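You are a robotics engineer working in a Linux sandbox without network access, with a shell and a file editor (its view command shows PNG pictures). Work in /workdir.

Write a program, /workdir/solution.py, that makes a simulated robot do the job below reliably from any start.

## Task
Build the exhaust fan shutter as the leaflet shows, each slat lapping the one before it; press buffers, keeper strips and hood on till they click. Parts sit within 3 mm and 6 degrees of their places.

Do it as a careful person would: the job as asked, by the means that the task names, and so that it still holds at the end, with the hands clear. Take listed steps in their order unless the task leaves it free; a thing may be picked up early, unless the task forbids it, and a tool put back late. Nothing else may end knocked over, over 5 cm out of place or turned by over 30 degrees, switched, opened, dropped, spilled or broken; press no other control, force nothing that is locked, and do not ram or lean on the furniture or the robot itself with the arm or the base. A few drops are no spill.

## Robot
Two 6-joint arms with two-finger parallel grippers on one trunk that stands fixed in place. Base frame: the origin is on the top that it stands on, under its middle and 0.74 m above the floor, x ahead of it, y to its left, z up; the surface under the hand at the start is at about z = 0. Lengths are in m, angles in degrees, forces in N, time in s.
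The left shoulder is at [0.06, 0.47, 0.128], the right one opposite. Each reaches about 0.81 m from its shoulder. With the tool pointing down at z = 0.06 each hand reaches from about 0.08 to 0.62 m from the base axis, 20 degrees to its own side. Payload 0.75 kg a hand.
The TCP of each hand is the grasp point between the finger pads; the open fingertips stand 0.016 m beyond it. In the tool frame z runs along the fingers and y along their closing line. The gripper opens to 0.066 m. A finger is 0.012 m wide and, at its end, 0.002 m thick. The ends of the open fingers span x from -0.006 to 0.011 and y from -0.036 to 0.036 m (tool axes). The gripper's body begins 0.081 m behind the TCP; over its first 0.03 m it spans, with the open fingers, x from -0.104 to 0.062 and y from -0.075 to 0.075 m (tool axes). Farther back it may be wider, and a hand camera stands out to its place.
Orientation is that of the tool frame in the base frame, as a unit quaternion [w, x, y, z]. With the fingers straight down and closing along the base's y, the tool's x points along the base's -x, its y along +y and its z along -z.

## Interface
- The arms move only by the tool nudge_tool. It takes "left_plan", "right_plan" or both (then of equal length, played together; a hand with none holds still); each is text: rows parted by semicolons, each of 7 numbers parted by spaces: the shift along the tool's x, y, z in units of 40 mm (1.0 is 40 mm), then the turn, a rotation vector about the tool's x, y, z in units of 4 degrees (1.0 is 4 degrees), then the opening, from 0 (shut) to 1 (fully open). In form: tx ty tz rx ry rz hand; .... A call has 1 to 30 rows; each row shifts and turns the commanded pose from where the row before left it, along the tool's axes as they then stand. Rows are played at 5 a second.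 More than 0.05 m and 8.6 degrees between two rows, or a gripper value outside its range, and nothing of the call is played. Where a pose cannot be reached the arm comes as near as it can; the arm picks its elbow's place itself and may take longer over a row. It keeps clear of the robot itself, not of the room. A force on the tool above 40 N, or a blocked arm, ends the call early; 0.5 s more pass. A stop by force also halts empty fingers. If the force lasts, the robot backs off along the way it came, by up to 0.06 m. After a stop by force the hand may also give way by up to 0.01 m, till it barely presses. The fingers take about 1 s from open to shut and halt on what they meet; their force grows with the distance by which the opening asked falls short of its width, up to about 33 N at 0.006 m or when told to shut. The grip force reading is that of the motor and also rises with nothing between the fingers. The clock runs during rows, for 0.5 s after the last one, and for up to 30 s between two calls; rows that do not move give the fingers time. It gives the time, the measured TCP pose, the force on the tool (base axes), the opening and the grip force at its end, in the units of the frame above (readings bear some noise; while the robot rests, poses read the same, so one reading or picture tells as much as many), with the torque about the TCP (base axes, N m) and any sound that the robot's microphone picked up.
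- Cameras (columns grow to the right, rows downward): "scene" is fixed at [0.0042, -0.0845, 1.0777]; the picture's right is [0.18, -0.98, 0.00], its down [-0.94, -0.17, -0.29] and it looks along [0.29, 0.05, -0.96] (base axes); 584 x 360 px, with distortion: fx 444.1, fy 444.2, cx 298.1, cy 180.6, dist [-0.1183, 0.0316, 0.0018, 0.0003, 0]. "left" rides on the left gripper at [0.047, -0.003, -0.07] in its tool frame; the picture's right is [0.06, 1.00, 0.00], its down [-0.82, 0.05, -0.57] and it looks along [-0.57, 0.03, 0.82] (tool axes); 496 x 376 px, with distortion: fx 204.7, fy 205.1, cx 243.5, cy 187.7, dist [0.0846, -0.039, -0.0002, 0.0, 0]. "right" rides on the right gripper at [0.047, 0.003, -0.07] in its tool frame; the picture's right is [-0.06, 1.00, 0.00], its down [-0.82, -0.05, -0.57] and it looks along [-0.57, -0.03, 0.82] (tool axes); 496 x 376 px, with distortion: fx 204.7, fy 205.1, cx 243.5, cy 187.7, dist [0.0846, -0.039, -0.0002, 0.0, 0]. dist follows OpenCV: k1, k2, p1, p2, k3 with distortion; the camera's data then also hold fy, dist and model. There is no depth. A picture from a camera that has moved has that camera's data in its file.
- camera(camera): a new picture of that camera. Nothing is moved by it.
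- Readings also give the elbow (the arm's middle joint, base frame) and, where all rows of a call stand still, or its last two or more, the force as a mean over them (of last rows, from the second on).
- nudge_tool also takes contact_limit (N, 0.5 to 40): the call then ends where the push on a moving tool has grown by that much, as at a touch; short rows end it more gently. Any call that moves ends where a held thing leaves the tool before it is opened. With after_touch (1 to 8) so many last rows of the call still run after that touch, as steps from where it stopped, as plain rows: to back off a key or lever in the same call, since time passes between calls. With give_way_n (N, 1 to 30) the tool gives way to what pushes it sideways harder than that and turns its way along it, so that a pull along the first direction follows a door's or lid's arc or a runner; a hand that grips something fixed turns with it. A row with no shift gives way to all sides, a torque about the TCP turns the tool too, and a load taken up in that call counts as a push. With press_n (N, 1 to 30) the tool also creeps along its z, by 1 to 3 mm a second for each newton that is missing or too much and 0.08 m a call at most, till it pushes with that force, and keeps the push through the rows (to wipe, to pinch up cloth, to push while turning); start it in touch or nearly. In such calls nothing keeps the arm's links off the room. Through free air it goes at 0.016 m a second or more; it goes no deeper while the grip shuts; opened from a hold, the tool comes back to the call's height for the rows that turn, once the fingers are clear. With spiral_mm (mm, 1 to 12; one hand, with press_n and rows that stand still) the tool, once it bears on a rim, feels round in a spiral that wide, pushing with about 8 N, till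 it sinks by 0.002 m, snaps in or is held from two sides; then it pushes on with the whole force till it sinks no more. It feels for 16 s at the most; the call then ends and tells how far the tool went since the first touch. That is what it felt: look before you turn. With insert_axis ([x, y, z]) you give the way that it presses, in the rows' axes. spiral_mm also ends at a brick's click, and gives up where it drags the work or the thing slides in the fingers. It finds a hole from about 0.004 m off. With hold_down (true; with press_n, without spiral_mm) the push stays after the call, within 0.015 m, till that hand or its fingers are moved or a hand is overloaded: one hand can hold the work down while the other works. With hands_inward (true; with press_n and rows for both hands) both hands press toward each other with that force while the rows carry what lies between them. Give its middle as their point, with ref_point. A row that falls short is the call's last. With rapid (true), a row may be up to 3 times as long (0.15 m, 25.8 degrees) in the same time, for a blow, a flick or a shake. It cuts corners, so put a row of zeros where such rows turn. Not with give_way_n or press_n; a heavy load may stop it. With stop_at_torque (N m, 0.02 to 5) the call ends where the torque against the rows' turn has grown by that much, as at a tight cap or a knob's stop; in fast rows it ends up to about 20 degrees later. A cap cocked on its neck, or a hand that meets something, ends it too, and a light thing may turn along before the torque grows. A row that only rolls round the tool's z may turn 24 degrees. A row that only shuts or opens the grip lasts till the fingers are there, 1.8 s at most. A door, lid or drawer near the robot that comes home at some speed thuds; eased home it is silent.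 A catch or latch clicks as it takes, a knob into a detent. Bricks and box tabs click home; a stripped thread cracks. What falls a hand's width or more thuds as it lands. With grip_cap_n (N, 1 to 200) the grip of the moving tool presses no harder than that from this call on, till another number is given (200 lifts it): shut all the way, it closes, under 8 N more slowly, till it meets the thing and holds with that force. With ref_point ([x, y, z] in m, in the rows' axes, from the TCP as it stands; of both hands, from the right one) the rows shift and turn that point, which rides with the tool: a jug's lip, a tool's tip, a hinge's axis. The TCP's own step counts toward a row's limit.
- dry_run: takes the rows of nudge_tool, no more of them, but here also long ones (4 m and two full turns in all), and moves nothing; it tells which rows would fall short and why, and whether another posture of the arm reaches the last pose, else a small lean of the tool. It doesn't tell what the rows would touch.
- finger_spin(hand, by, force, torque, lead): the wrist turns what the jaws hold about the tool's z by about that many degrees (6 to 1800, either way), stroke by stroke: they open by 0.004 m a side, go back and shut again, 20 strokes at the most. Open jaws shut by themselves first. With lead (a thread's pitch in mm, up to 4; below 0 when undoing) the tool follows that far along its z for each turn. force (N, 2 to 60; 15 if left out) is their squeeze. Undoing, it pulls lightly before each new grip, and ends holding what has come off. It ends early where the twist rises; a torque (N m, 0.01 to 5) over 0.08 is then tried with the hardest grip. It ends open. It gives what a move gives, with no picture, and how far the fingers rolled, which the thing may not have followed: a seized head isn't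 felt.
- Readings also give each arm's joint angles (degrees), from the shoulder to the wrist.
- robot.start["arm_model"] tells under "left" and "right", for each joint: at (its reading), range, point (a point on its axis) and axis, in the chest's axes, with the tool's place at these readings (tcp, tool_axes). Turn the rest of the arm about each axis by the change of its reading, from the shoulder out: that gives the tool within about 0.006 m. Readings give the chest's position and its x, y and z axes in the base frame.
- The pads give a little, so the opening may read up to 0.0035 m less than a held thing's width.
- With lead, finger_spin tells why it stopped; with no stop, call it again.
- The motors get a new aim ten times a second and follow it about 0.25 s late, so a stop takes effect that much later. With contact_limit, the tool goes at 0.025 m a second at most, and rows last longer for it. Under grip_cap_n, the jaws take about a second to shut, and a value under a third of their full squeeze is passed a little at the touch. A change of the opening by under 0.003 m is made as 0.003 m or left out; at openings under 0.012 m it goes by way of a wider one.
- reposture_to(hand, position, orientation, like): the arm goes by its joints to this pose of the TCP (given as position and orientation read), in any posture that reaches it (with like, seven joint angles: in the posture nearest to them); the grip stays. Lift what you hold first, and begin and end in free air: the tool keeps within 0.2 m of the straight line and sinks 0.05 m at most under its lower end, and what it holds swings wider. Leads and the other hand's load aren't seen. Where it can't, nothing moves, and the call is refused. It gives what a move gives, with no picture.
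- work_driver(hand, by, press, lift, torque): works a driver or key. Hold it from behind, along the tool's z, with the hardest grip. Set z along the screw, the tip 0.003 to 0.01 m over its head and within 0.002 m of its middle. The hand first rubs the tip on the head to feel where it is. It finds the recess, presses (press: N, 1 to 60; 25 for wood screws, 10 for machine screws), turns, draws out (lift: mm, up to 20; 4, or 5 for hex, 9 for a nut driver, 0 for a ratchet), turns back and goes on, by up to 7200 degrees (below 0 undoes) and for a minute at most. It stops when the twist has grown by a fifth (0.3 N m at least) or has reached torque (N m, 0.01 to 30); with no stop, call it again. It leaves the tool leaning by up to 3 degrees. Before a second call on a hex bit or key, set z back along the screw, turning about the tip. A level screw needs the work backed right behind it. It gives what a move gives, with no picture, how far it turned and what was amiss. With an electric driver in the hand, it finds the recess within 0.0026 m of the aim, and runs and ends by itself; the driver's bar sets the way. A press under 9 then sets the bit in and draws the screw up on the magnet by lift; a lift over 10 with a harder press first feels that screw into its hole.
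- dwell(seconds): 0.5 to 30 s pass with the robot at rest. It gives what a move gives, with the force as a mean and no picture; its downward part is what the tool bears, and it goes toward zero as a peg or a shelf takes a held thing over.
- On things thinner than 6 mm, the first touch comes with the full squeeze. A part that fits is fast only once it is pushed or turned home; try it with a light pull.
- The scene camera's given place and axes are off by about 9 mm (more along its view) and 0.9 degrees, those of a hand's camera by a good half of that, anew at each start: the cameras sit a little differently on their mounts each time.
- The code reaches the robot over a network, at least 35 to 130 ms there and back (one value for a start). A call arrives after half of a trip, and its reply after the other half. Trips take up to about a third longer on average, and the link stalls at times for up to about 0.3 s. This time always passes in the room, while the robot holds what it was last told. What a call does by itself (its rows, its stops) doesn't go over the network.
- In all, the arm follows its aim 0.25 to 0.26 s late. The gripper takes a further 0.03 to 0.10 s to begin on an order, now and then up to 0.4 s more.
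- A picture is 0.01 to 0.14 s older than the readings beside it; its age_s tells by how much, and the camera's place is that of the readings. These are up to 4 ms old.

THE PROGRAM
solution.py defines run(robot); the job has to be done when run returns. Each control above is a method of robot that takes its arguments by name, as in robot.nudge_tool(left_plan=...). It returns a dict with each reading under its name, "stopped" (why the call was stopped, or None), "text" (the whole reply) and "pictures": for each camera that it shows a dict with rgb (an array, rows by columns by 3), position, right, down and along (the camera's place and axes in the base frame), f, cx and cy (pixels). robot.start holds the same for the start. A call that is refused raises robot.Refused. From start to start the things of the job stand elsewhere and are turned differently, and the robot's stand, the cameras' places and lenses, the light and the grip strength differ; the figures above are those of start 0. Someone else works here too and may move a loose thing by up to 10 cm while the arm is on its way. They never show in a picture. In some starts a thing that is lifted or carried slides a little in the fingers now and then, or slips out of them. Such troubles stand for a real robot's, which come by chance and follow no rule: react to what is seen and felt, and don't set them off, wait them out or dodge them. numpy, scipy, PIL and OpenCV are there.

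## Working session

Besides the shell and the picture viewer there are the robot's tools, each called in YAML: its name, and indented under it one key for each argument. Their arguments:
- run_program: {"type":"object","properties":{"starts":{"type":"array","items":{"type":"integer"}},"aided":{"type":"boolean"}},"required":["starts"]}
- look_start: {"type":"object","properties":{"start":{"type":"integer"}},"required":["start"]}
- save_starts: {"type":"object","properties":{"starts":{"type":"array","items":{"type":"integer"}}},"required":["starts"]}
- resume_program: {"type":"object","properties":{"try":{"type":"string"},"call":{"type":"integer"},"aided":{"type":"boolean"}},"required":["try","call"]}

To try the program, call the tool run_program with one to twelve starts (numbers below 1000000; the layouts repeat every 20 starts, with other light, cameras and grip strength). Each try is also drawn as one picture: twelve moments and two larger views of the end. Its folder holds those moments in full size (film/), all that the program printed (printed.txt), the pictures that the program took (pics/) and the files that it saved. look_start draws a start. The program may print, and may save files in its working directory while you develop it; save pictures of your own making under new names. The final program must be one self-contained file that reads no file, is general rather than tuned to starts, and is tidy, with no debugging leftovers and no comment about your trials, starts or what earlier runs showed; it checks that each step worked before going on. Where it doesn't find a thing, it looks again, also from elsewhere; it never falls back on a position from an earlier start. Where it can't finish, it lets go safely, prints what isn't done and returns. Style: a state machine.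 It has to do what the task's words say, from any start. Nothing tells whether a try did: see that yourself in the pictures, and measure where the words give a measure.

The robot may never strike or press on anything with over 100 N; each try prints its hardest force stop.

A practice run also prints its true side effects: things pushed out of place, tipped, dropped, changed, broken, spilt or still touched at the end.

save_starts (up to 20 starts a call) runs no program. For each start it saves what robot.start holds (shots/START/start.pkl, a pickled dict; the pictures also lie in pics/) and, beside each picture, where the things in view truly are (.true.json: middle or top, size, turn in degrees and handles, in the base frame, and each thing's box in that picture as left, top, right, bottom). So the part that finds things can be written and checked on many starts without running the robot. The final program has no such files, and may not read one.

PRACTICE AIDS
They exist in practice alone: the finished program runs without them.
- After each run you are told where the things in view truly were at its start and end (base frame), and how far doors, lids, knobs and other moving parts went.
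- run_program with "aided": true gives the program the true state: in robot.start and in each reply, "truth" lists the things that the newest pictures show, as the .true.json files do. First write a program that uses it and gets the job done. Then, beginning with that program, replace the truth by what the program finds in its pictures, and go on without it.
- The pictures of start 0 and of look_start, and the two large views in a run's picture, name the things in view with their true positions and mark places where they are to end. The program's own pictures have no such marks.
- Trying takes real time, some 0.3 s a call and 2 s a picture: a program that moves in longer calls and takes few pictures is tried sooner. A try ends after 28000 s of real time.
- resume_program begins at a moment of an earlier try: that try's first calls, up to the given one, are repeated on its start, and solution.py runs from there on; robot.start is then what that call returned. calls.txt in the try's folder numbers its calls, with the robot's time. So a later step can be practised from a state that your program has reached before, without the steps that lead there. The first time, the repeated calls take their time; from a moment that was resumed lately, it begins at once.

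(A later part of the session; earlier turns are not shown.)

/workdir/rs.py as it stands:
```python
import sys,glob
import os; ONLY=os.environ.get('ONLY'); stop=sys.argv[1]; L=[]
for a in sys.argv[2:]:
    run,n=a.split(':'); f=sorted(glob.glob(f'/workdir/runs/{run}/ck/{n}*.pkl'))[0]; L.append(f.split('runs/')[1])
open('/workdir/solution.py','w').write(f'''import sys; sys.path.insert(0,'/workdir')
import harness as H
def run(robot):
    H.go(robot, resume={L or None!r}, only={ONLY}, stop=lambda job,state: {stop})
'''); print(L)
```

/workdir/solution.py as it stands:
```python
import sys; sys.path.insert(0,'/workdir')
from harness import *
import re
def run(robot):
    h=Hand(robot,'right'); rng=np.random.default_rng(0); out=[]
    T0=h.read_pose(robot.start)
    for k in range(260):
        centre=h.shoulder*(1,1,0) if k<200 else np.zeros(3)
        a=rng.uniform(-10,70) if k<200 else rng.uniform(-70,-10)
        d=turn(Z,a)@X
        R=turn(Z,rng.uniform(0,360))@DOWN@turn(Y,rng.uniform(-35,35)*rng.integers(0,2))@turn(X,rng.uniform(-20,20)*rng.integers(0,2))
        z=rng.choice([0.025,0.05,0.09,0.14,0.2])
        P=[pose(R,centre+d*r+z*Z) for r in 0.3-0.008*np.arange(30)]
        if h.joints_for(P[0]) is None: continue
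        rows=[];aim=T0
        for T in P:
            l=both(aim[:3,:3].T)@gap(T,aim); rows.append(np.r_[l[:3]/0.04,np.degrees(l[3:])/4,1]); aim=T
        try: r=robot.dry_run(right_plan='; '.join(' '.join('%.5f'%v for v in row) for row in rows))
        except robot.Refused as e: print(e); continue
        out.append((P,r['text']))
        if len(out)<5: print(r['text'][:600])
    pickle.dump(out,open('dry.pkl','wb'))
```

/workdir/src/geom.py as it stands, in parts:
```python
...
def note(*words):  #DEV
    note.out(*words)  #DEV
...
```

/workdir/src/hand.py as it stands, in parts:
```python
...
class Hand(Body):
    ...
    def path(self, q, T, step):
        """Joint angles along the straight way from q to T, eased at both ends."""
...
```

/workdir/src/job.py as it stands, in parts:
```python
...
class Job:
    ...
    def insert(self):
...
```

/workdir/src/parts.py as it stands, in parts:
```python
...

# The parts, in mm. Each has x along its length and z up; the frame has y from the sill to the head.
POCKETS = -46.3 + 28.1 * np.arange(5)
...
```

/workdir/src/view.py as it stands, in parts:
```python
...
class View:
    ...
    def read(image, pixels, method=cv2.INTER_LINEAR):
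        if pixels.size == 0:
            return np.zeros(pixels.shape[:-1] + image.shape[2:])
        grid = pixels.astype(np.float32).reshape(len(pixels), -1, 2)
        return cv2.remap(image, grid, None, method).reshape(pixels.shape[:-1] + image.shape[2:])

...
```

```bash
cd /workdir && cat src/hand.py src/seek.py
```

```text
from src.parts import *

# The joints stick until their command leads them by this much; the shoulder's share grows with its load.
DEAD_BAND = np.radians([0.14, 0.135, 0.42, 0.18, 0.22, 0.15])
STIFFNESS = np.array([340.0, 340, 340, 110, 110, 110])
JOINT_NOISE = np.radians([0.06, 0.1, 0.12, 0.1, 0.12, 0.12])
WAIST_LIMIT = 76.3
LEAN_TOLERANCE = np.radians(2.2)
TOUCH = 9.0
FINGERTIPS = np.array([[0.004, 0, TIP]])
# The camera's pole and the arms' own feet: x, y, how near the robot lets a gripper come, and height.
POSTS = np.array([(0, 0, 0.105, 1.0), (0.06, 0.47, 0.108, 0.14), (0.06, -0.47, 0.108, 0.14)])


class Trouble(Exception):
    """A step did not go as it should."""


def finger_points(opening):
    """Points on the fingers, in the tool's axes."""
    rings = [(16, (-1, 4, 9), (0, 2.3)), (11, (-2.8, 10), (0.5, 4.3)), (6, (-4.5, 11), (1, 6.3)), (-4, (-8, 13), (2, 10.4)),
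             (-14, (-12, 15), (3, 14.4)), (-35, (-20, 21), (23,))]
    return np.array([(x, side * (y + opening / 2 / MM), z) for z, xs, ys in rings for x in xs for y in ys for side in (-1, 1)]) * MM


# Points on the gripper's body and its camera, in the tool's axes.
BODY_POINTS = np.array([(x, y, z) for x in (-104, -20, 62) for y in range(-75, 76, 25) for z in (-81, -130)]
                       + [(66, y, -62) for y in (-22, 22)] + [(x, y, -52) for x in (-28, 32) for y in (-55, 55)]
                       + [(x, y, -220) for x in (-45, 45) for y in (-45, 45)]) * MM


def post_room(points):
    """How far points stay outside the room that the robot keeps round its own body."""
    level = np.linalg.norm(points[:, None, :2] - POSTS[:, :2], axis=2)
    return (np.hypot(level, np.maximum(points[:, 2:] - POSTS[:, 3], 0)) - POSTS[:, 2]).min(1)


class Hand(Body):
    """One arm: moves its fingers to true poses, in spite of the friction in its joints."""

    def __init__(self, robot, side):
        super().__init__(robot.start, side)
        self.robot, self.reply = robot, robot.start
        self.q = self.joints(self.reply)
        self.command, self.sent, self.band = self.q.copy(), self.q.copy(), DEAD_BAND.copy()
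        self.opening = FULL_OPENING
        self.clicks = 0
        self.mirror = np.array([1, np.sign(self.shoulder[1]), 1])
        self.find_fingers(self.reply["pictures"][side])
        self.blank = self.view(self.reply["pictures"][side], self.reply)

    @property
    def T(self):
        return self.tool(self.q)

    @property
    def width(self):
        return self.reply[self.side + "_gripper_width"]

    @property
    def force(self):
        return np.array(self.reply[self.side + "_wrist_force"])

    @property
    def shoulder(self):
        return self.chain.points[1]

    def call(self, control, **arguments):
        """Uses one of the robot's controls, and counts the clicks that are heard meanwhile; a pop undoes one."""
        try:
            reply = getattr(self.robot, control)(**arguments)
        except self.robot.Refused as refusal:
            raise Trouble(f"{control} was refused: {refusal}") from refusal
        heard = " ".join(line for line in reply["text"].splitlines() if "heard" in line)
        self.clicks += heard.count("snap") + heard.count("click") - heard.count("pop")
        return reply

    def look(self):
        return self.view(self.call("camera", camera=self.side)["pictures"][self.side], self.reply)

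    def joints_for(self, T, near=None):
        """The readings at which the fingers are truly at T, or None if that is not well within reach."""
        base, hand = self.ends(self.errors)
        goal = inv(base) @ T @ inv(hand)
        wrist = goal[:3, 3] - 0.2 * goal[:3, 2] - self.shoulder
        if np.linalg.norm(wrist) > 0.594 or np.linalg.norm(wrist[:2]) < 0.1:
            return None
        q = near
        if near is None:
            q, home = self.chain.zero.copy(), self.chain.points[4] - self.shoulder
            q[0] += (np.arctan2(wrist[1], wrist[0]) - np.arctan2(home[1], home[0])) * self.chain.axes[0, 2]
            now, _, axes = self.chain.links(q)
            q[5] += rotvec(goal[:3, :3] @ now[:3, :3].T) @ axes[5]
        q = self.chain.inverse(goal, q)
        if q is None:
            return None
        q = q - self.offsets(q, self.errors)
        if near is None:
            q[5] = (q[5] + np.pi) % (2 * np.pi) - np.pi
        low, high = self.chain.range.T
        return q if np.all((q > low + 0.04) & (q < high - 0.04)) and abs(np.degrees(q[0])) < WAIST_LIMIT else None

    def strain(self, *poses):
        """How awkward some poses are for the arm: 0 if all are easy, infinite if one is out of reach."""
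        worst = 0
        for T in poses:
            q = self.joints_for(T)
            if q is None or post_room(apply(T, BODY_POINTS)).min() < 0:
                return np.inf
            degrees = np.abs(np.degrees(q))
            waist = ramp(degrees[0], 68, 75) + 6 * ramp(degrees[0], 74, WAIST_LIMIT)
            worst = max(worst, waist + ramp(degrees[2], 48, 30) + ramp(degrees[4], 35, 15) + ramp(degrees[5], 150, 173))
        return worst

    def path(self, q, T, step):
        """Joint angles along the straight way from q to T, eased at both ends."""
        end = self.joints_for(T)
        if end is None:
            raise Trouble("a pose is out of reach")
        start = self.tool(q)
        count = max(np.linalg.norm(T[:3, 3] - start[:3, 3]) / step, np.abs(end - q).max() / np.radians(9) * min(2, 0.035 / step))
        count = int(count * 1.15) + 2
        pace = np.minimum(np.minimum(np.arange(count) + 1, count - np.arange(count)), 3)
        way, near = [], q
        for share in np.cumsum(pace) / pace.sum():
            blend = q + (end - q) * share
            near = self.joints_for(pose(self.tool(blend)[:3, :3], start[:3, 3] + (T[:3, 3] - start[:3, 3]) * share), near)
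            way.append(blend if near is None else near)
            near = way[-1]
        return way

    def way(self, poses, step=0.035):
        way = []
        for T in poses:
            if T is poses[-1] or np.abs(gap(T, self.tool(way[-1] if way else self.q))).max() > 2 * MM:
                way += self.path(way[-1] if way else self.q, T, step)
        return way

    def bands(self, q):
        load = abs(self.chain.weight_torque(q)[1])
        return self.band * (1, max(load, 2), 1, 1, 1, 1)

    def play(self, commands):
        """Sends joint commands as rows."""
        rows, aim = [], self.chain.forward(self.command)
        for command in commands:
            whole = gap(self.chain.forward(command), aim)
            count = int(max(np.linalg.norm(whole[:3]) / 0.048, np.linalg.norm(whole[3:]) / np.radians(8.4))) + 1
            for _ in range(count):
                local = both(aim[:3, :3].T) @ whole / count
                rows.append(np.r_[local[:3] / 0.04, np.degrees(local[3:]) / 4, self.opening / FULL_OPENING])
                aim = nudged(aim, whole / count)
        self.command = self.sent = commands[-1]
        for first in range(0, len(rows), 30):
            plan = "; ".join(" ".join(f"{value:.6f}" for value in row) for row in rows[first:first + 30])
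            self.reply = self.call("nudge_tool", **{self.side + "_plan": plan})
            self.q = self.joints(self.reply)
            if self.reply["stopped"] or "out of reach" in self.reply["text"]:
                self.command = self.q.copy()
                raise Trouble(f"the {self.side} arm was stopped: {self.reply['stopped'] or 'out of reach'}")

    def follow(self, way, free=True):
        """Leads the joints along a way. In free air, what they then lag by corrects the model of their friction."""
        commands, command, reached, sense = [], self.command, self.q, np.zeros(6)
        before, slack = self.q, self.command - self.q
        for q in way:
            moves = np.abs(q - reached) > np.radians(0.04)
            sense = np.where(moves, np.sign(q - reached), sense)
            command, reached = np.where(moves, q + sense * self.bands(q), command), np.where(moves, q, reached)
            commands.append(command)
        self.play(commands)
        if free:
            short = (reached - self.q) * sense
            stuck = (sense != 0) & (np.abs(self.q - before) < np.radians(0.04))
            self.command = self.command - sense * np.where(stuck, short + np.radians(0.03), 0.7 * short)
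            reverse = (slack * sense < -0.5 * self.bands(self.q)) & (np.abs(way[-1] - before).max() < np.radians(4))
            self.band = np.clip(self.band * (1 + 0.15 * reverse * short / self.bands(self.q)), 0.6 * DEAD_BAND, 1.5 * DEAD_BAND)

    def move(self, T, step, free=True):
        self.follow(self.path(self.q, T, step), free)

    def back_off(self, distance):
        """Draws the fingers back along themselves, or as nearly so as the arm reaches."""
        ways = [distance * unit(way + swerve * self.mirror) for swerve in (0, 0.3 * X, 0.3 * Y) for way in (-self.T[:3, 2], Z)]
        self.move(min((pose(p=way) @ self.T for way in ways), key=lambda T: self.strain(T) == np.inf), step=distance / 4)

    def settle(self, T, points, tolerance, tries=8):
        """Creeps to T until some points of the tool are within (level, upright) mm of where T puts them, or rest on something."""
        scale = np.tile(1 / (np.array(tolerance)[[0, 0, 1]] * MM), len(points))
        for _ in range(tries):
            now = self.T
            miss = (apply(T, points) - apply(now, points)).ravel() * scale
            lean = gap(T, now)[3:] / LEAN_TOLERANCE
            if max(np.abs(miss).max(), np.abs(lean).max()) < 1 or self.force[2] > TOUCH and miss[2::3].mean() < 1:
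                break
            J = self.chain.jacobian(self.q)
            J = np.vstack([np.vstack([J[:3] - skew(p) @ J[3:] for p in points @ now[:3, :3].T]) * scale[:, None], J[3:] / LEAN_TOLERANCE])
            miss, best = np.r_[miss, lean], None
            lead = (self.command - self.q) / self.bands(self.q)
            for chosen in itertools.product((0, 1), repeat=6):
                chosen = np.array(chosen, bool)
                step = np.linalg.solve((J * chosen).T @ (J * chosen) + np.eye(6) * 1e3, (J * chosen).T @ miss)
                noise = JOINT_NOISE * chosen * (1.5 - 0.5 * np.clip(lead * np.sign(step), -1, 1))
                cost = ((J @ step - miss) ** 2).sum() + 0.3 * ((J * noise) ** 2).sum()
                if np.abs(step).max() > np.radians(0.05) and (best is None or cost < best[0]):
                    best = cost, step
            if best is None:
                break
            self.follow([self.q + best[1]] * 2, free=self.force[2] < TOUCH)

    def lower(self, T, points, level, stride=3 * MM, up=Z):
        """Creeps down to T, holding some points of the tool on their lines. Returns by how much it was kept short."""
        free, stalls, lead = self.force[2], 0, 0
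        short = (apply(self.T, points) - apply(T, points)).mean(0) @ up
        for _ in range(int(short / stride) + 6):
            if short < 0.7 * MM:
                break
            self.settle(pose(p=max(0, short - stride) * up) @ T, points, (level, 0.6), 1)
            before, short = short, (apply(self.T, points) - apply(T, points)).mean(0) @ up
            stalls = stalls + 1 if before - short < 0.3 * min(before, stride) else 0
            lead = lead + self.sent - self.command if stalls else 0
            note("      lower", short * 1e3, gap(self.T, T) * np.repeat([1e3, 57.3], 3), "F", self.force)  #DEV
            if self.force[2] - free > (TOUCH, 5, 2, -np.inf)[stalls]:
                break
        self.command = self.command + lead
        return short

    def push(self, force, rows=4):
        """Bears with a force (base axes) on what the tool touches."""
        goal = self.q + self.chain.jacobian(self.q)[:3].T @ force / STIFFNESS
        self.play([self.command + (goal - self.command) * min(1, (k + 1) / (rows - 1)) for k in range(rows)])

    def relax(self, rest=0):
        self.push(-rest * Z, 2)

    def grip(self, opening):
        self.opening = float(np.clip(opening, 0, FULL_OPENING))
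        self.play([self.command] * 3)
from src.hand import *

TABLE = np.array([[0.05, -0.64], [0.70, 0.64]])
UNSEEN = 0.25


def grid(low, high, cell):
    return np.stack(np.meshgrid(*(np.arange(a, b, cell) for a, b in zip(low, high)), indexing="ij"), -1)


def footprint(half):
    """Points all over a level rectangle."""
    points = np.stack(np.meshgrid(*(np.linspace(-h, h, int(h / 0.004) + 1) for h in half), [0]), -1)
    return points.reshape(-1, 3)


def tint_at(view, tint, spots, level, blur=0.0):
    """A tint as the view shows it at some spots of a level, and which of them it shows at all."""
    points = np.concatenate([spots, np.full(spots.shape[:-1] + (1,), level)], -1)
    camera = view.camera
    pixels = view.project(apply(inv(camera), points))
    steep = np.linalg.norm(spots - camera[:2, 3], axis=-1) < 1.5 * (camera[2, 3] - level)
    return view.read(view.tint(tint, blur), pixels), view.shows(pixels) & steep


def templates(shape, cell):
    """For each yaw, a filter that answers to the shape's tint within its outline from above, and to none around it."""
    middle = (shape.corners.min(0) + shape.corners.max(0)) / 2
    half = int((np.linalg.norm(np.ptp(shape.corners, axis=0)[:2]) / 2 + 0.02) / cell)
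    spots = grid([-half, -half], [half + 1, half + 1], 1) * cell + middle[:2]
    met = shape.cast(5 * Z, np.c_[spots.reshape(-1, 2), np.full(spots[..., 0].size, -5)])[1]
    inside = (shape.tints[met] == shape.tint).reshape(spots.shape[:2])
    away = cv2.distanceTransform((~inside).astype(np.uint8), cv2.DIST_L2, 3) * cell
    around = (away > 0.004) & (away < 0.018)
    kernel = (inside / inside.sum() - around / around.sum()).astype(np.float32)
    return [(yaw, cv2.warpAffine(kernel, cv2.getRotationMatrix2D((half, half), yaw, 1), kernel.shape))
            for yaw in (np.arange(0, 180, 6.0) if half * cell > 0.04 else [0.0])]


def leads(view, kind, near=None):
    """Spots at which a view has something of a kind's tint and outline, the likeliest first."""
    cell, level = (2 * MM if kind is BUFFER else 3 * MM), 0.007 + kind.size[2] / 2
    spots = grid(*(TABLE if near is None else (near[:2] - 0.24, near[:2] + 0.24)), cell)
    tint, seen = tint_at(view, kind.shape.tint, spots, level)
    tint = np.where(seen, tint, UNSEEN).astype(np.float32)
    yaws, kernels = zip(*templates(kind.shape, cell))
    scores = np.array([cv2.GaussianBlur(cv2.filter2D(tint, -1, kernel), (0, 0), 0.8) for kernel in kernels])
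    best, found = scores.max(0), []
    if near is not None:
        best[np.linalg.norm(spots - near[:2], axis=2) > 0.12] = 0
    for _ in range(14):
        at = np.unravel_index(best.argmax(), best.shape)
        lead = SimpleNamespace(kind=kind, score=best[at], point=np.r_[spots[at], level], yaw=yaws[scores[:, at[0], at[1]].argmax()])
        local = (spots - spots[at]) @ turn(Z, lead.yaw)[:2, :2]
        best[np.all(np.abs(local) < kind.size[:2] * (0.75, 0.5) + 0.006, 2)] = 0
        if kind in STRIPS:
            # The edge of a wide thing answers to the filter too, but has the tint on one side.
            sides = [np.all(np.abs(local - (0, side * 0.035)) < (0.06, 0.012), 2) for side in (-1, 1)]
            lead.score -= 0.5 * np.ptp([tint[side].sum() / max(side.sum(), 1) for side in sides])
        found += [lead] * bool(lead.score > 0.27)
    return found


def merit(view, kind, fit):
    """A fit's worth, less something if the part's pins are not where it puts them."""
    if fit is None:
        return 0
    pixels = view.project(apply(fit.T, kind.pins))
    black = view.read(view.tint("black"), pixels)[view.shows(pixels)]
    return worth(fit) - 0.15 * np.sum(1 - black) / max(len(black), 1)


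def unlike(kind, A, B):
    """Whether two rests of a kind differ by more than a fit can make up for."""
    return kind is not BUFFER and np.linalg.norm(rotvec(A.T @ B)) > np.radians(35)


def resting(kind, R, middle, shift, lax=1):
    """The place of a part that lies about as R turns it, with its middle known to `shift` mm; `lax` times as loosely as usual."""
    if kind is FRAME:
        return Place(pose(R, middle * (1, 1, 0)), spread(shift, 0.2, 0.05, 4))
    doubt = spread(shift, shift, 1, 15 if kind is BUFFER else 4)
    across = unit(np.cross(Z, R[:, 0] + 1e-3 * R[:, 2]))
    axes = np.c_[np.cross(across, Z), across]
    doubt[3:, 3:] += axes @ np.diag((lax * np.radians(kind.wobble)) ** 2) @ axes.T
    return Place(pose(R, middle - R @ kind.middle), doubt)


def try_rest(world, view, kind, R, middle, blockers, lax):
    """Fits a kind that lies about as R turns it. How far its middle is from the camera is known the least."""
    camera = view.camera
    T, cov = world.expect(view, resting(kind, R, middle, 1, lax))
    ray = apply(inv(camera), middle) / (camera[2, 3] - middle[2])
    sideways = 1.5 * MM if kind is BUFFER else 4 * MM
    cov = block_diag(lax * sideways ** 2 * np.eye(3) + (lax * 9 * MM) ** 2 * np.outer(ray, ray), cov[3:, 3:])
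    fit = view.fit(kind.shape, T, cov, blockers)
    if fit:
        fit.rest = R
    return fit


def hollowness(view, T, end):
    """How much darker than its rim the middle of one end face of a buffer at T is."""
    around = np.linspace(0, 2 * np.pi, 12, endpoint=False)
    rings = np.array([np.c_[r * np.cos(around), r * np.sin(around), np.full(12, 6 + 6 * end)] for r in (1.0, 4.2)]) * MM
    middle, rim = np.median(view.read(view.image, view.project(apply(T, rings)))[..., 0], 1)
    return np.log((rim + 8) / (middle + 8))
```

```bash
cd /workdir && cat src/scene.py src/plan.py
```

```text
from src.seek import *

CELL = 2.5 * MM
MAT_TOP = 1.5 * MM
CLUTTER_TOP = 0.022
LEAFLET_LEAN = 0.4
FRAME_BULK = Shape([box(-109, 109, -99, 99, 0, 6, ""), box(-93, 93, -99, 99, 0, 44, "")])


class Scene:
    """What is known of the table: the frame with the parts seated in it, the bare ground and the leaflet."""

    def __init__(self, world):
        self.world, self.frame, self.frame_misses = world, None, 0
        self.seated, self.riders, self.assembly = [], [], FRAME.shape
        self.spots = grid(*TABLE, CELL)
        self.mat, self.board, self.paper, self.screen = np.zeros((4,) + self.spots.shape[:2], np.float32)
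        # For each y of the chart: the x of the nearest bit of the leaflet's foot, and how far to the side that is.
        self.leaflet_foot, self.leaflet_aside = np.full((2, self.spots.shape[1]), 9.0)

    def add_seated(self, kind, T):
        self.seated.append((kind, T))
        solids = [moved(solid, at) for part, at in self.seated for solid in part.solids]
        self.riders, self.assembly = [(Shape(solids), None)], Shape(FRAME.solids + solids)

    @property
    def frame_lost(self):
        return self.frame_misses > 1

    def over_frame(self, points, margin=0.0):
        if self.frame is None:
            return np.zeros(points.shape[:-1], bool)
        local = (points[..., :2] - self.frame.T[:2, 3]) @ self.frame.T[:2, :2]
        return np.all(np.abs(local) < FRAME.size[:2] / 2 + margin, -1)

    def chart(self, view):
        """Notes where a view shows bare mat, bare board, paper and the screen. What earlier views showed there fades."""
        for layer, tint, level in ((self.mat, "mat", MAT_TOP), (self.board, "wood", BOARD_TOP), (self.paper, "pale", 0),
                                   (self.screen, "green", 0.02)):
            found, seen = tint_at(view, tint, self.spots, level)
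            if layer is self.screen:
                found = cv2.morphologyEx(cv2.medianBlur(found * seen, 3), cv2.MORPH_CLOSE, np.ones((27, 27)))
            if self.frame:
                near = seen & self.over_frame(self.spots, 0.07)
                eye, *spots = apply(inv(self.frame.T), np.vstack([view.camera[:3, 3], np.insert(self.spots[near], 2, level, 1)]))
                seen[near] = FRAME_BULK.cast(eye, np.reshape(spots, (-1, 3)) - eye)[0] > 1
            layer[seen] = np.maximum(0.7 * layer, found)[seen]
            layer[self.over_frame(self.spots, 3 * MM)] = tint == "mat"

    def chart_anew(self, views):
        for layer in (self.mat, self.board, self.paper, self.screen):
            layer[:] = 0
        for view in views:
            self.chart(view)
        sheet = cv2.blur(self.paper * (np.maximum(self.mat, self.board) < 0.5), (9, 9)) > 0.35
        sheet = cv2.morphologyEx(sheet.astype(np.uint8), cv2.MORPH_CLOSE, np.ones((9, 9)))
        sheet = cv2.morphologyEx(sheet, cv2.MORPH_OPEN, np.ones((33, 49)))
        if sheet.any():
            aside, (nearest,) = distance_transform_edt(~sheet.any(0), return_indices=True)
            foot = minimum_filter1d(np.where(sheet.any(0), self.spots[sheet.argmax(0), 0, 0], 9), 17)
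            self.leaflet_foot, self.leaflet_aside = foot[nearest], aside * CELL

    def cells(self, points):
        return tuple(np.clip(np.round((points[:, :2] - TABLE[0]) / CELL).astype(int), 0, np.array(self.mat.shape) - 1).T)

    def ground(self, points, clutter=CLUTTER_TOP):
        """The height of what lies under some points, the frame left aside; `clutter` where no bare ground was seen."""
        mat, board, screen = (ramp(layer[self.cells(points)], 0.15, 0.45) for layer in (self.mat, self.board, self.screen))
        return np.maximum(board * BOARD_TOP + (1 - board) * (1 - mat) * clutter, screen * CLUTTER_TOP)

    def open_space(self):
        """How far each cell is from the boards and the screen."""
        taken = cv2.morphologyEx((np.maximum(self.board, self.screen) > 0.4).astype(np.uint8), cv2.MORPH_OPEN, np.ones((3, 3)))
        return (cv2.distanceTransform(1 - taken, cv2.DIST_L2, 5) - cv2.distanceTransform(taken, cv2.DIST_L2, 5)) * CELL

    def elbow_room(self, points):
        """How far points stay from the tall things."""
        row = self.cells(points)[1]
        leaflet = self.leaflet_foot[row] + LEAFLET_LEAN * points[:, 2] - points[:, 0]
        leaflet = np.where(self.leaflet_aside[row] > 0, np.maximum(leaflet, self.leaflet_aside[row]), leaflet)
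        return np.minimum(leaflet - 0.012, post_room(points) + 0.02)

    def room(self, points, clutter=CLUTTER_TOP):
        """How far points stay from everything."""
        room = points[:, 2] - self.ground(points, clutter)
        near = self.over_frame(points, 0.01)
        if near.any():
            built = self.assembly.clearance(apply(inv(self.frame.T), points[near]))
            room[near] = np.minimum(room[near], np.maximum(built, points[near, 2] - FRAME.size[2] - 0.03))
        return np.minimum(room, self.elbow_room(points))

    def near_frame(self, kind, point):
        """Whether a part with its middle at a point may lie on the frame."""
        return kind is not FRAME and self.over_frame(point, kind.size[0] / 2 + 0.005)

    def support(self, kind, yaw, spot):
        """How a part comes to lie on the frame and the ground round it: how it is tipped, and how high the foot of its middle is."""
        under = footprint(kind.size[:2] / 2 - 3 * MM)
        local = apply(inv(self.frame.T), spot * (1, 1, 0) + under @ turn(Z, yaw).T)
        heights = np.maximum(5 * (1 - self.assembly.cast(5 * Z, local - 5 * Z)[0]), 3 * MM)
        slopes = grid((-0.4, -0.4), (0.41, 0.41), 0.025).reshape(-1, 2) * (kind.size[:2] > 0.1)
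        levels = (heights - slopes @ under[:, :2].T).max(1)
        best = np.argmin(levels + 0.01 * np.linalg.norm(slopes, axis=1))
        return rot(turn(Z, yaw) @ (slopes[best, 1], -slopes[best, 0], 0)), levels[best]

    def lies(self, view, lead, R):
        """The ways in which the part of a lead can lie, turned by R: on the ground, or on the frame. Each is a turn and a middle."""
        kind, eye = lead.kind, view.camera[:3, 3]

        def middle(foot):
            return eye + (lead.point - eye) * (eye[2] - foot - np.ptp(kind.shape.corners @ R[2]) / 2) / (eye[2] - lead.point[2])

        ways = [(R, middle(0 if kind is FRAME else 0.007))]
        if self.near_frame(kind, lead.point):
            foot = self.support(kind, lead.yaw, middle(0.025))[1]
            tip, foot = self.support(kind, lead.yaw, middle(foot))
            ways += [(tip @ R, middle(foot))] * bool(foot > 0.012)
        return ways

    def has_room(self, kind, T):
        """Whether a loose part can be at T: not sunk into the table or the frame, and not where another one is seated."""
        if kind is FRAME:
            return True
        core = apply(inv(self.frame.T) @ T, kind.middle + np.linspace(-0.4, 0.4, 9)[:, None] * kind.size * X)
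        taken = any(np.linalg.norm(apply(at, part.middle) - core[4]) < 0.007 for part, at in self.seated)
        return not taken and core[4, 2] > -4 * MM and np.mean(self.assembly.clearance(core) < -2.5 * MM) < 0.3

    def blockers(self, view, kind):
        """What may hide a thing of this kind in a view."""
        return self.riders if kind is FRAME else [(self.assembly, inv(view.camera) @ self.frame.T)]

    def is_loose(self, lead):
        """Whether a lead can be anything but the leaflet, the frame or a part that is seated in it."""
        if np.any(lead.point[:2] < TABLE[0] + 0.045) or np.any(lead.point[:2] > TABLE[1] - 0.045) or post_room(lead.point[None])[0] < 0:
            return False
        if self.elbow_room(lead.point[None])[0] < (0.05 if lead.kind is FRAME else -0.01):
            return False
        if lead.kind is FRAME or not self.over_frame(lead.point):
            return True
        seats = [apply(inv(self.frame.T @ T), lead.point)[:2] for kind, T in self.seated if kind is lead.kind]
        return lead.kind.shape.tint != "pale" and not any(np.all(np.abs(off) < lead.kind.size[:2] / 2 + 0.012) for off in seats)

    def find(self, view, kind, place, blockers):
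        T, cov = self.world.expect(view, place)
        fit = view.fit(kind.shape, T, 2 * cov, self.blockers(view, kind) + list(blockers), 0.76)
        note("  sight", kind.name, view, kind, fit, T)  #DEV
        return fit if fit and fit.count >= 15 else None

    def sight(self, view, kind, place, least=0.68, blockers=()):
        """Looks for a thing at its place in a view, and learns from it. Tells whether it was there."""
        fit = self.find(view, kind, place, blockers)
        if worth(fit) > least:
            self.world.add(view, place, fit)
        return worth(fit) > least

    def sight_frame(self, view, blockers=()):
        """Finds the frame in a view, close by or a little way off. A view in which it is hidden says nothing against it."""
        if len(view.edges(FRAME.shape, self.world.expect(view, self.frame)[0], self.riders + list(blockers), FRAME.shape.spacing)[0]) < 20:
            return True
        best = 0.57, None, None
        for shift in (0, 8, 20):
            place = Place(self.frame.T, spread(shift, 0.2, 0.05, shift / 2)) if shift else self.frame
            fit = self.find(view, FRAME, place, blockers)
            best = max(best, (worth(fit) - 0.03 * bool(shift) - 0.004 * shift, place, fit), key=lambda option: option[0])
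            if best[0] > 0.7:
                break
        _, place, fit = best
        self.frame_misses = 0 if fit else self.frame_misses + 1
        if fit:
            self.frame = place
            self.world.add(view, place, fit)
        return bool(fit)

    def touch_frame(self):
        """The frame has been touched and may have crept."""
        self.frame = Place(pose(turn(Z, heading(self.frame.T)), self.frame.T[:3, 3] * (1, 1, 0)), spread(2, 0.2, 0.05, 1))
from src.scene import *

HEADROOM = 0.032
FRAME_HOME = np.array([0.275, 0.045, 180])
LEANS = (0, 10, -10, 20, -20, 28, -28, 35, -40)
ROLLS = (0, 12, -12, 22, -22)
PAD_GIVE = 1.1 * MM


def cheapest(options, extra):
    """Of some (cost, item), the one that costs least with extra(item) added, which is dear to reckon."""
    best = np.inf, None
    for cost, item in sorted(options, key=lambda option: option[0]):
        if cost >= best[0]:
            break
        best = min(best, (cost + extra(item), item), key=lambda option: option[0])
    return best


def within_reach(hand, T):
    """T, or else the nearest pose toward the shoulder that the hand reaches."""
    inward = unit((hand.shoulder - T[:3, 3]) * (1, 1, 0))
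    return min((pose(p=way * inward) @ T for way in np.arange(0, 0.07, 0.01)), key=lambda T: hand.joints_for(T) is None)


def tilt(T):
    return angle(T[:3, 2], Z)


def slant(T):
    return angle(T[:3, 2], -Z)


class Grasp:
    """A way to grip a part from above, with the camera looking along the handle."""

    def __init__(self, handle, way, offset, lean, roll):
        self.handle, self.way, self.offset, self.lean, self.roll = handle, way, offset, lean, roll

    def at(self, P):
        """The tool's pose for a part at P, the part's width between the fingers, and the way up from there."""
        axis = self.way * P[:3, :3] @ self.handle.axis
        across = unit(np.cross(-Z, axis))
        upright = np.c_[np.cross(across, -Z), across, -Z] @ turn(X, self.roll)
        across, up, R = upright[:, 1], -upright[:, 2], upright @ turn(Y, self.lean)
        section = apply(P, self.handle.section) + self.offset * axis
        side, height = section @ across, section @ up
        widest = min(height[side > side.max() - 2.5 * MM].max(), height[side < side.min() + 2.5 * MM].max())
        tips = min(height.min() + self.handle.clear, widest - self.handle.bite) + 5 * MM * abs(R[:, 0] @ up)
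        pinch = min(height.mean(), tips + 6 * MM)
        touch = section.mean(0) + across * ((side.max() + side.min()) / 2 - side.mean()) + up * (pinch - height.mean())
        return pose(R, touch + R[:, 2] * (tips - pinch) / (R[:, 2] @ up) - R @ FINGERTIPS[0]), np.ptp(side), up

    def twist(self, P):
        """By how many degrees the line between the places that the pads meet is off their closing line."""
        T, width, up = self.at(P)
        side, height = np.array([T[:3, 1], up]) @ apply(P, self.handle.section).T
        one, other = height[side > side.max() - 2.5 * MM], height[side < side.min() + 2.5 * MM]
        return np.degrees(max(one.min() - other.max(), other.min() - one.max(), 0) / width)


def grasps(kind, P):
    """The grasps of a part at P, each with its cost."""
    leans, rolls = LEANS[:9 if kind is BUFFER else 7], ROLLS[:5 if kind in STRIPS and tilt(P) > 9 else 1]
    return [(abs(lean) / 15 + abs(roll) / 24 + 0.25 * rank + 1.5 * (offset > 0.05 or kind is FRAME and handle is not kind.handles[0]),
             Grasp(handle, way, offset, lean, roll))
            for handle in kind.handles if abs(P[2, :3] @ handle.axis) < 0.55
            for way, (rank, offset), lean, roll in itertools.product((1, -1), enumerate(handle.offsets), leans, rolls)]


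def squared(kind, held):
    """A part's pose in the tool once the pads have turned it flat against them, if it is nearly so."""
    facing = held[:3, np.abs(held[1, :3]).argmax()]
    if kind is BUFFER and abs(held[1, 2]) < 0.7:
        facing = unit(Y - held[1, 2] * held[:3, 2])
    facing = facing * np.sign(facing[1])
    if angle(facing, Y) > 18:
        return held
    pads = pose(p=FINGERTIPS[0] - 3 * MM * Z)
    return pads @ pose(rot(np.cross(facing, Y))) @ inv(pads) @ held


def unrest(kind, P):
    """How far a part that is let go at P is from standing: 0 if it stands, 4 if it will lie, 8 on its head."""
    if kind is not BUFFER:
        return min(angle(P[2, :3], R[2]) / 10 + 4 * (R[2, 2] < 0.9) for R, _ in kind.rests)
    return min(abs(tilt(P) - rest) / 12 + rest / 22.5 + 9 * (abs(tilt(P) - rest) > 28) for rest in (0, 90, 180))


class Planner:
    """Chooses the poses of the hands."""

    def __init__(self, scene, hands):
        self.scene, self.hands, self.failed = scene, hands, []

    def effort(self, hand, T, opening, margin=0.0):
        """The cost of a pose: for an awkward posture, for coming near things, and for having failed before."""
        cost, fingers = hand.strain(T), apply(T, finger_points(opening))
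        if cost == np.inf or self.scene.elbow_room(np.vstack([fingers, apply(T, BODY_POINTS)])).min() < -5 * MM:
            return np.inf
        maybe, surely = (np.clip(margin + 1 * MM - self.scene.room(fingers, clutter), 0, 6 * MM) for clutter in (CLUTTER_TOP, 0))
        body = margin + 8 * MM - self.scene.room(apply(T, BODY_POINTS))
        again = sum(4 * np.exp(-np.sum((gap(T, other) / np.repeat([0.012, 0.3], 3)) ** 2)) for other in self.failed)
        return cost + (maybe.sum() + 2 * np.maximum(surely - 2 * MM, 0).sum()) / (10 * MM) + max(body.max(), 0) / (3 * MM) + again

    def vantage(self, hand, corners, azimuth, dip=22):
        """A pose from which a hand's camera sees some corners, looking about that way and `dip` degrees off straight down."""
        def stand(option):
            swing, tip, aim, roll, distance = option
            R = turn(Z, azimuth + swing) @ turn(X, roll) @ DOWN @ turn(Y, aim - dip - tip)
            return pose(R, corners.mean(0) - R @ (turn(Y, -aim) @ Z * distance + hand.mount[:3, 3]))

        def extra(option):
            T = stand(option)
            hidden = 12 * np.mean(~hand.blank.shows(hand.blank.project(apply(inv(T @ hand.mount), corners))))
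            return hidden + self.effort(hand, T, FULL_OPENING, 0.025)

        options = itertools.product((0, 20, -20, 45, -45, 90, -90, 180), (0, 15, -15), (18, 27), (0, 20, -20), np.arange(0.13, 0.29, 0.03))
        cost, best = cheapest([(abs(o[0]) / 40 + abs(o[1]) / 15 + abs(o[3]) / 15 + o[4] / 0.07, o) for o in options], extra)
        note("  vantage", hand.side, cost, best)  #DEV
        if cost > 14:
            raise Trouble("there is no place to look from")
        return stand(best)

    def route(self, hand, T, load):
        """The joint angles of a way to T that stays high and clear of the tall things, with some points of a load."""
        points = np.vstack([BODY_POINTS, finger_points(FULL_OPENING), load])
        height = self.scene.assembly.corners[:, 2].max() + HEADROOM
        first, last = (within_reach(hand, raised(P, max(0, height - apply(P, points)[:, 2].min()))) for P in (hand.T, T))
        wanted = min(0.025, *(self.scene.elbow_room(apply(P, points)).min() - 2 * MM for P in (hand.T, T)))
        floor = min(height, *(apply(P, points)[:, 2].min() for P in (hand.T, T))) - 0.035
        hubs = [(x, P[1, 3], max(first[2, 3], last[2, 3]) + lift) for lift in (0, 0.05) for x in (0.28, 0.22, 0.34) for P in (last, first)]
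        best = -np.inf, None
        for stops in [[]] + [[pose(P[:3, :3], hub) for P in (first, last)] for hub in hubs]:
            stops = [P for P in [first] + stops + [last] if hand.joints_for(P) is not None]
            way = hand.way(stops + [T])
            swept = np.vstack([apply(hand.tool(q), points) for q in way])
            room = min(self.scene.elbow_room(swept).min(), swept[:, 2].min() - floor)
            best = max(best, (room, way), key=lambda option: option[0])
            if room > wanted:
                break
        return best[1]

    def frame_sites(self):
        """The best few places for the frame, each with its cost: on bare mat, where both hands reach all of it."""
        space, sites = self.scene.open_space(), []
        for shift in itertools.product(np.arange(-30, 41, 10) * MM, np.arange(-30, 41, 5) * MM, (0, -6, 6)):
            x, y, yaw = FRAME_HOME + shift
            site = pose(turn(Z, yaw), (x, y, 0))
            under = apply(site, footprint(FRAME.size[:2] / 2))
            cramped = max(0, 0.014 - space[self.scene.cells(under)].min()) / (2 * MM)
            sites.append((self.remoteness(site) + cramped + 60 * np.mean(self.scene.ground(under) > 4 * MM), site))
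        return sorted(sites, key=lambda site: site[0])[:6]

    @staticmethod
    def remoteness(T):
        """How far a frame at T is from where the hands reach it best; up to 1 is near enough."""
        return np.linalg.norm(np.r_[T[:2, 3] - FRAME_HOME[:2], wrap(heading(T) - FRAME_HOME[2])] / (0.016, 0.018, 12))

    def delivery(self, hand, kind, held, width, goals):
        """The cheapest of some (cost, pose) to which a hand can bring a part."""
        def extra(P):
            T = P @ inv(held)
            return hand.strain(raised(T, 0.05)) + (hand.strain(T) if kind is FRAME else self.effort(hand, T, width + 3 * MM))

        return cheapest([(cost + 0.1 * max(0, slant(P @ inv(held)) - 22), P) for cost, P in goals if slant(P @ inv(held)) < 38], extra)

    @staticmethod
    def detour(kind, held):
        """The cost of a grip that cannot deliver: the part has to be handed over or set down first."""
        if kind is not BUFFER and slant(held) > 60:
            return 8 + 4 * ramp(abs(held[0, 3]), 0.045, 0.02) + max(0, slant(held) - 145) / 5
        return 12 + min(unrest(kind, pose(DOWN @ turn(Y, lean)) @ held) for lean in LEANS)

    def pick(self, kind, P, goals):
        """The hand, grasp and opening with which to pick up a part at P."""
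        def extra(option):
            hand, grasp, spare = option
            T, width, _ = grasp.at(P)
            cost = self.effort(hand, T, width + spare) + hand.strain(raised(T, 0.08 if kind is FRAME else 0.06))
            if cost == np.inf:
                return cost
            held = squared(kind, inv(T) @ P)
            return cost + min(self.delivery(hand, kind, held, width, goals)[0], self.detour(kind, held))

        options = [(cost + max(0, grasp.twist(P) - 7) / 3, grasp) for cost, grasp in grasps(kind, P)]
        options = [(cost + narrow, (hand, grasp, spare)) for cost, grasp in options for hand in self.hands
                   for narrow, spare in ((0, 0.013), (0.8, 0.007))]
        cost, best = cheapest(options, extra)
        if best is None:
            raise Trouble(f"the {kind.name} is out of reach")
        note("  pick", best[0].side, cost, best[1].way, best[1].offset, best[1].lean, best[1].roll, best[2])  #DEV
        return best

    def parking(self, hand, kind, held, width, helper):
        """A pose in which to set a part down on bare ground, upright if it can be, where `helper` reaches it."""
        outline = footprint(kind.size[:2] / 2 + (0.03 if kind is BUFFER else 0.012))
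        points = np.vstack([apply(held, kind.shape.corners), finger_points(width)])
        stances = [(unrest(kind, pose(R) @ held), R) for lean in LEANS for roll in (0, 6, -6) for R in [DOWN @ turn(X, roll) @ turn(Y, lean)]]
        stances = sorted(stances, key=lambda stance: stance[0])[:3]
        options = []
        for spot in grid((0.14, -0.42), (0.47, 0.43), 0.025).reshape(-1, 2):
            reach = np.linalg.norm(spot - helper.shoulder[:2])
            away = np.linalg.norm(spot - hand.T[:2, 3]) / 0.2 + 8 * ramp(reach, 0.48, 0.66) + 8 * ramp(reach, 0.3, 0.2) + 4 * ramp(spot[0], 0.22, 0.14)
            for yaw in range(0, 360, 30):
                under = apply(pose(turn(Z, yaw), np.r_[spot, 0]), outline)
                heights = self.scene.ground(under)
                level = min(np.median(heights), BOARD_TOP)
                rough = 30 * np.mean((np.abs(heights - level) > 3 * MM) | self.scene.over_frame(under, 0.1 * self.scene.frame_lost))
                for cost, R in stances:
                    R = turn(Z, yaw) @ R
                    T = pose(R, np.r_[spot - (R @ apply(held, kind.middle))[:2], level - (points @ R[2]).min()])
                    options.append((cost + away + rough, T))
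        cost, T = cheapest(options, lambda T: self.effort(hand, raised(T, 1 * MM), width + 0.008) + hand.strain(raised(T, 0.05)))
        note("  parking", cost, T)  #DEV
        if T is None:
            raise Trouble(f"there is nowhere to set the {kind.name} down")
        return T

    def poke(self, point, along):
        """A hand and a pose in which its shut fingertips touch a point, lying across a part that runs `along` that heading."""
        options = []
        for yaw, lean, roll in itertools.product((90, -90, 45, -45, 135, -135), (0, 8, -8, 16, -16, 24, -24), (0, 10, -10)):
            R = turn(Z, along + yaw) @ DOWN @ turn(Y, lean) @ turn(X, roll)
            T = pose(R, point - R @ (FINGERTIPS[0] - np.sign(lean) * 3 * MM * X))
            options += [(abs(abs(yaw) - 90) / 45 + abs(lean) / 8 + abs(roll) / 8, (hand, T)) for hand in self.hands]
        best = cheapest(options, lambda o: self.effort(o[0], raised(o[1], 4 * MM), 0) + o[0].strain(raised(o[1], 0.04)))[1]
        if best is None:
            raise Trouble("a peg is out of reach")
        return best

    def meeting(self, giver, held, taker, kind, goals):
        """Where the giver is to hold out a part, and the taker's pose in the part's axes."""
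        fingers = apply(inv(held), finger_points(0.04))
        takes = []
        for cost, grasp in grasps(kind, np.eye(4)):
            G, width, _ = grasp.at(np.eye(4))
            apart = np.linalg.norm(apply(G, finger_points(width + 0.014))[:, None] - fingers, axis=2).min()
            cost += 8 * ramp(apart, 0.035, 0.01) + max(0, angle(G[:3, 2], held[2, :3]) - 120) / 5
            takes.append((cost + min(self.delivery(taker, kind, inv(G), width, goals)[0], 10), G))
        options = []
        for cost, G in sorted(takes, key=lambda take: take[0])[:4]:
            # Both hands slant down toward the part, each from its own side.
            down, across = unit(G[:3, 2] + held[2, :3] + 1e-3 * X), unit(G[:3, 2] - held[2, :3]) * -np.sign(taker.shoulder[1])
            level = DOWN @ np.linalg.inv(np.c_[unit(np.cross(across, down)), across, np.cross(unit(np.cross(across, down)), across)])
            for x, y, z, yaw, roll in itertools.product((0.25, 0.32), (-0.16, -0.08, 0, 0.08, 0.16), (0.13, 0.18), range(-40, 41, 20), (0, 12, -12)):
                P = pose(turn(Z, yaw) @ turn(X, roll) @ level, (x, y, z))
                low = ramp(apply(P, kind.corners)[:, 2].min(), 0.09, 0.06)
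                options.append((cost + abs(roll) / 12 + abs(yaw) / 40 + 10 * (z - 0.13) + 9 * low + self.scene.over_frame(P[:3, 3]), (P, G)))

        def extra(option):
            P, G = option
            return (self.effort(giver, P @ inv(held), FULL_OPENING) + giver.strain(P @ inv(held) @ pose(p=-0.07 * Z))
                    + self.effort(taker, P @ G, FULL_OPENING) + taker.strain(P @ G @ pose(p=-0.09 * Z)))

        cost, best = cheapest(options, extra)
        note("  meeting", cost, best)  #DEV
        if best is None:
            raise Trouble("the hands cannot meet")
        return best
```

```bash
cd /workdir && cat > build.py <<'EOF'
import re,sys
ORDER="geom kin shape view body world parts hand seek scene plan job".split()
TITLES=dict(geom="Poses",kin="Kinematics",shape="Solid shapes",view="Pictures",body="The arms' errors",world="Joint estimation",parts="The parts",
 hand="Moving a hand",seek="Finding parts",scene="The table",plan="Planning",job="The job")
out=[open('src/head.txt').read().rstrip('\n')]
for m in ORDER:
    lines=[l for l in open(f'src/{m}.py').read().split('\n') if not l.startswith('from src') and not l.rstrip().endswith('#DEV')]
    text='\n'.join(lines).strip('\n')
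    if m=='geom':
        head,rest=text.split('\n\nMM = ',1); out.append(head); text='MM = '+rest
    out.append('\n\n# '+('=' * 30)+f' {TITLES[m]}\n\n'+('\n' if text.startswith(('def ','class ')) else '')+text)
s='\n'.join(out)+'\n'
s=re.sub(r'\n{4,}','\n\n\n',s)
assert 'note(' not in s and 'DEV' not in s
compile(s,'solution.py','exec')
open(sys.argv[1] if len(sys.argv)>1 else 'solution.py','w').write(s); print(len(s.split('\n')),'lines')
EOF
cat > src/head.txt <<'EOF'
"""Builds the exhaust fan shutter: screen, two buffers, five slats, two keeper strips and the hood, in the leaflet's order.

The hand cameras find the parts by fitting their shapes to the pictures; the same fits tell how far each arm is off its
readings. The frame is first brought to where both hands reach it. The class Job is the state machine.
"""
EOF
python build.py v/single.py && python -c "
import sys; sys.path.insert(0,'v'); import single; print('ok')" && (python -m pyflakes v/single.py 2>&1 | head); python rs.py 'job.setbacks>=6'; cat solution.py; ls runs | tail -5; free -m
```

```text
2028 lines
ok
python3.13: No module named pyflakes
[]
import sys; sys.path.insert(0,'/workdir')
import harness as H
def run(robot):
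    H.go(robot, resume=None, only=None, stop=lambda job,state: job.setbacks>=6)
026_start17
026_start18
026_start4
027_start18
028_start0
               total        used        free      shared  buff/cache   available
Mem:            3984         411        3420          13         398        3573
Swap:              0           0           0
```

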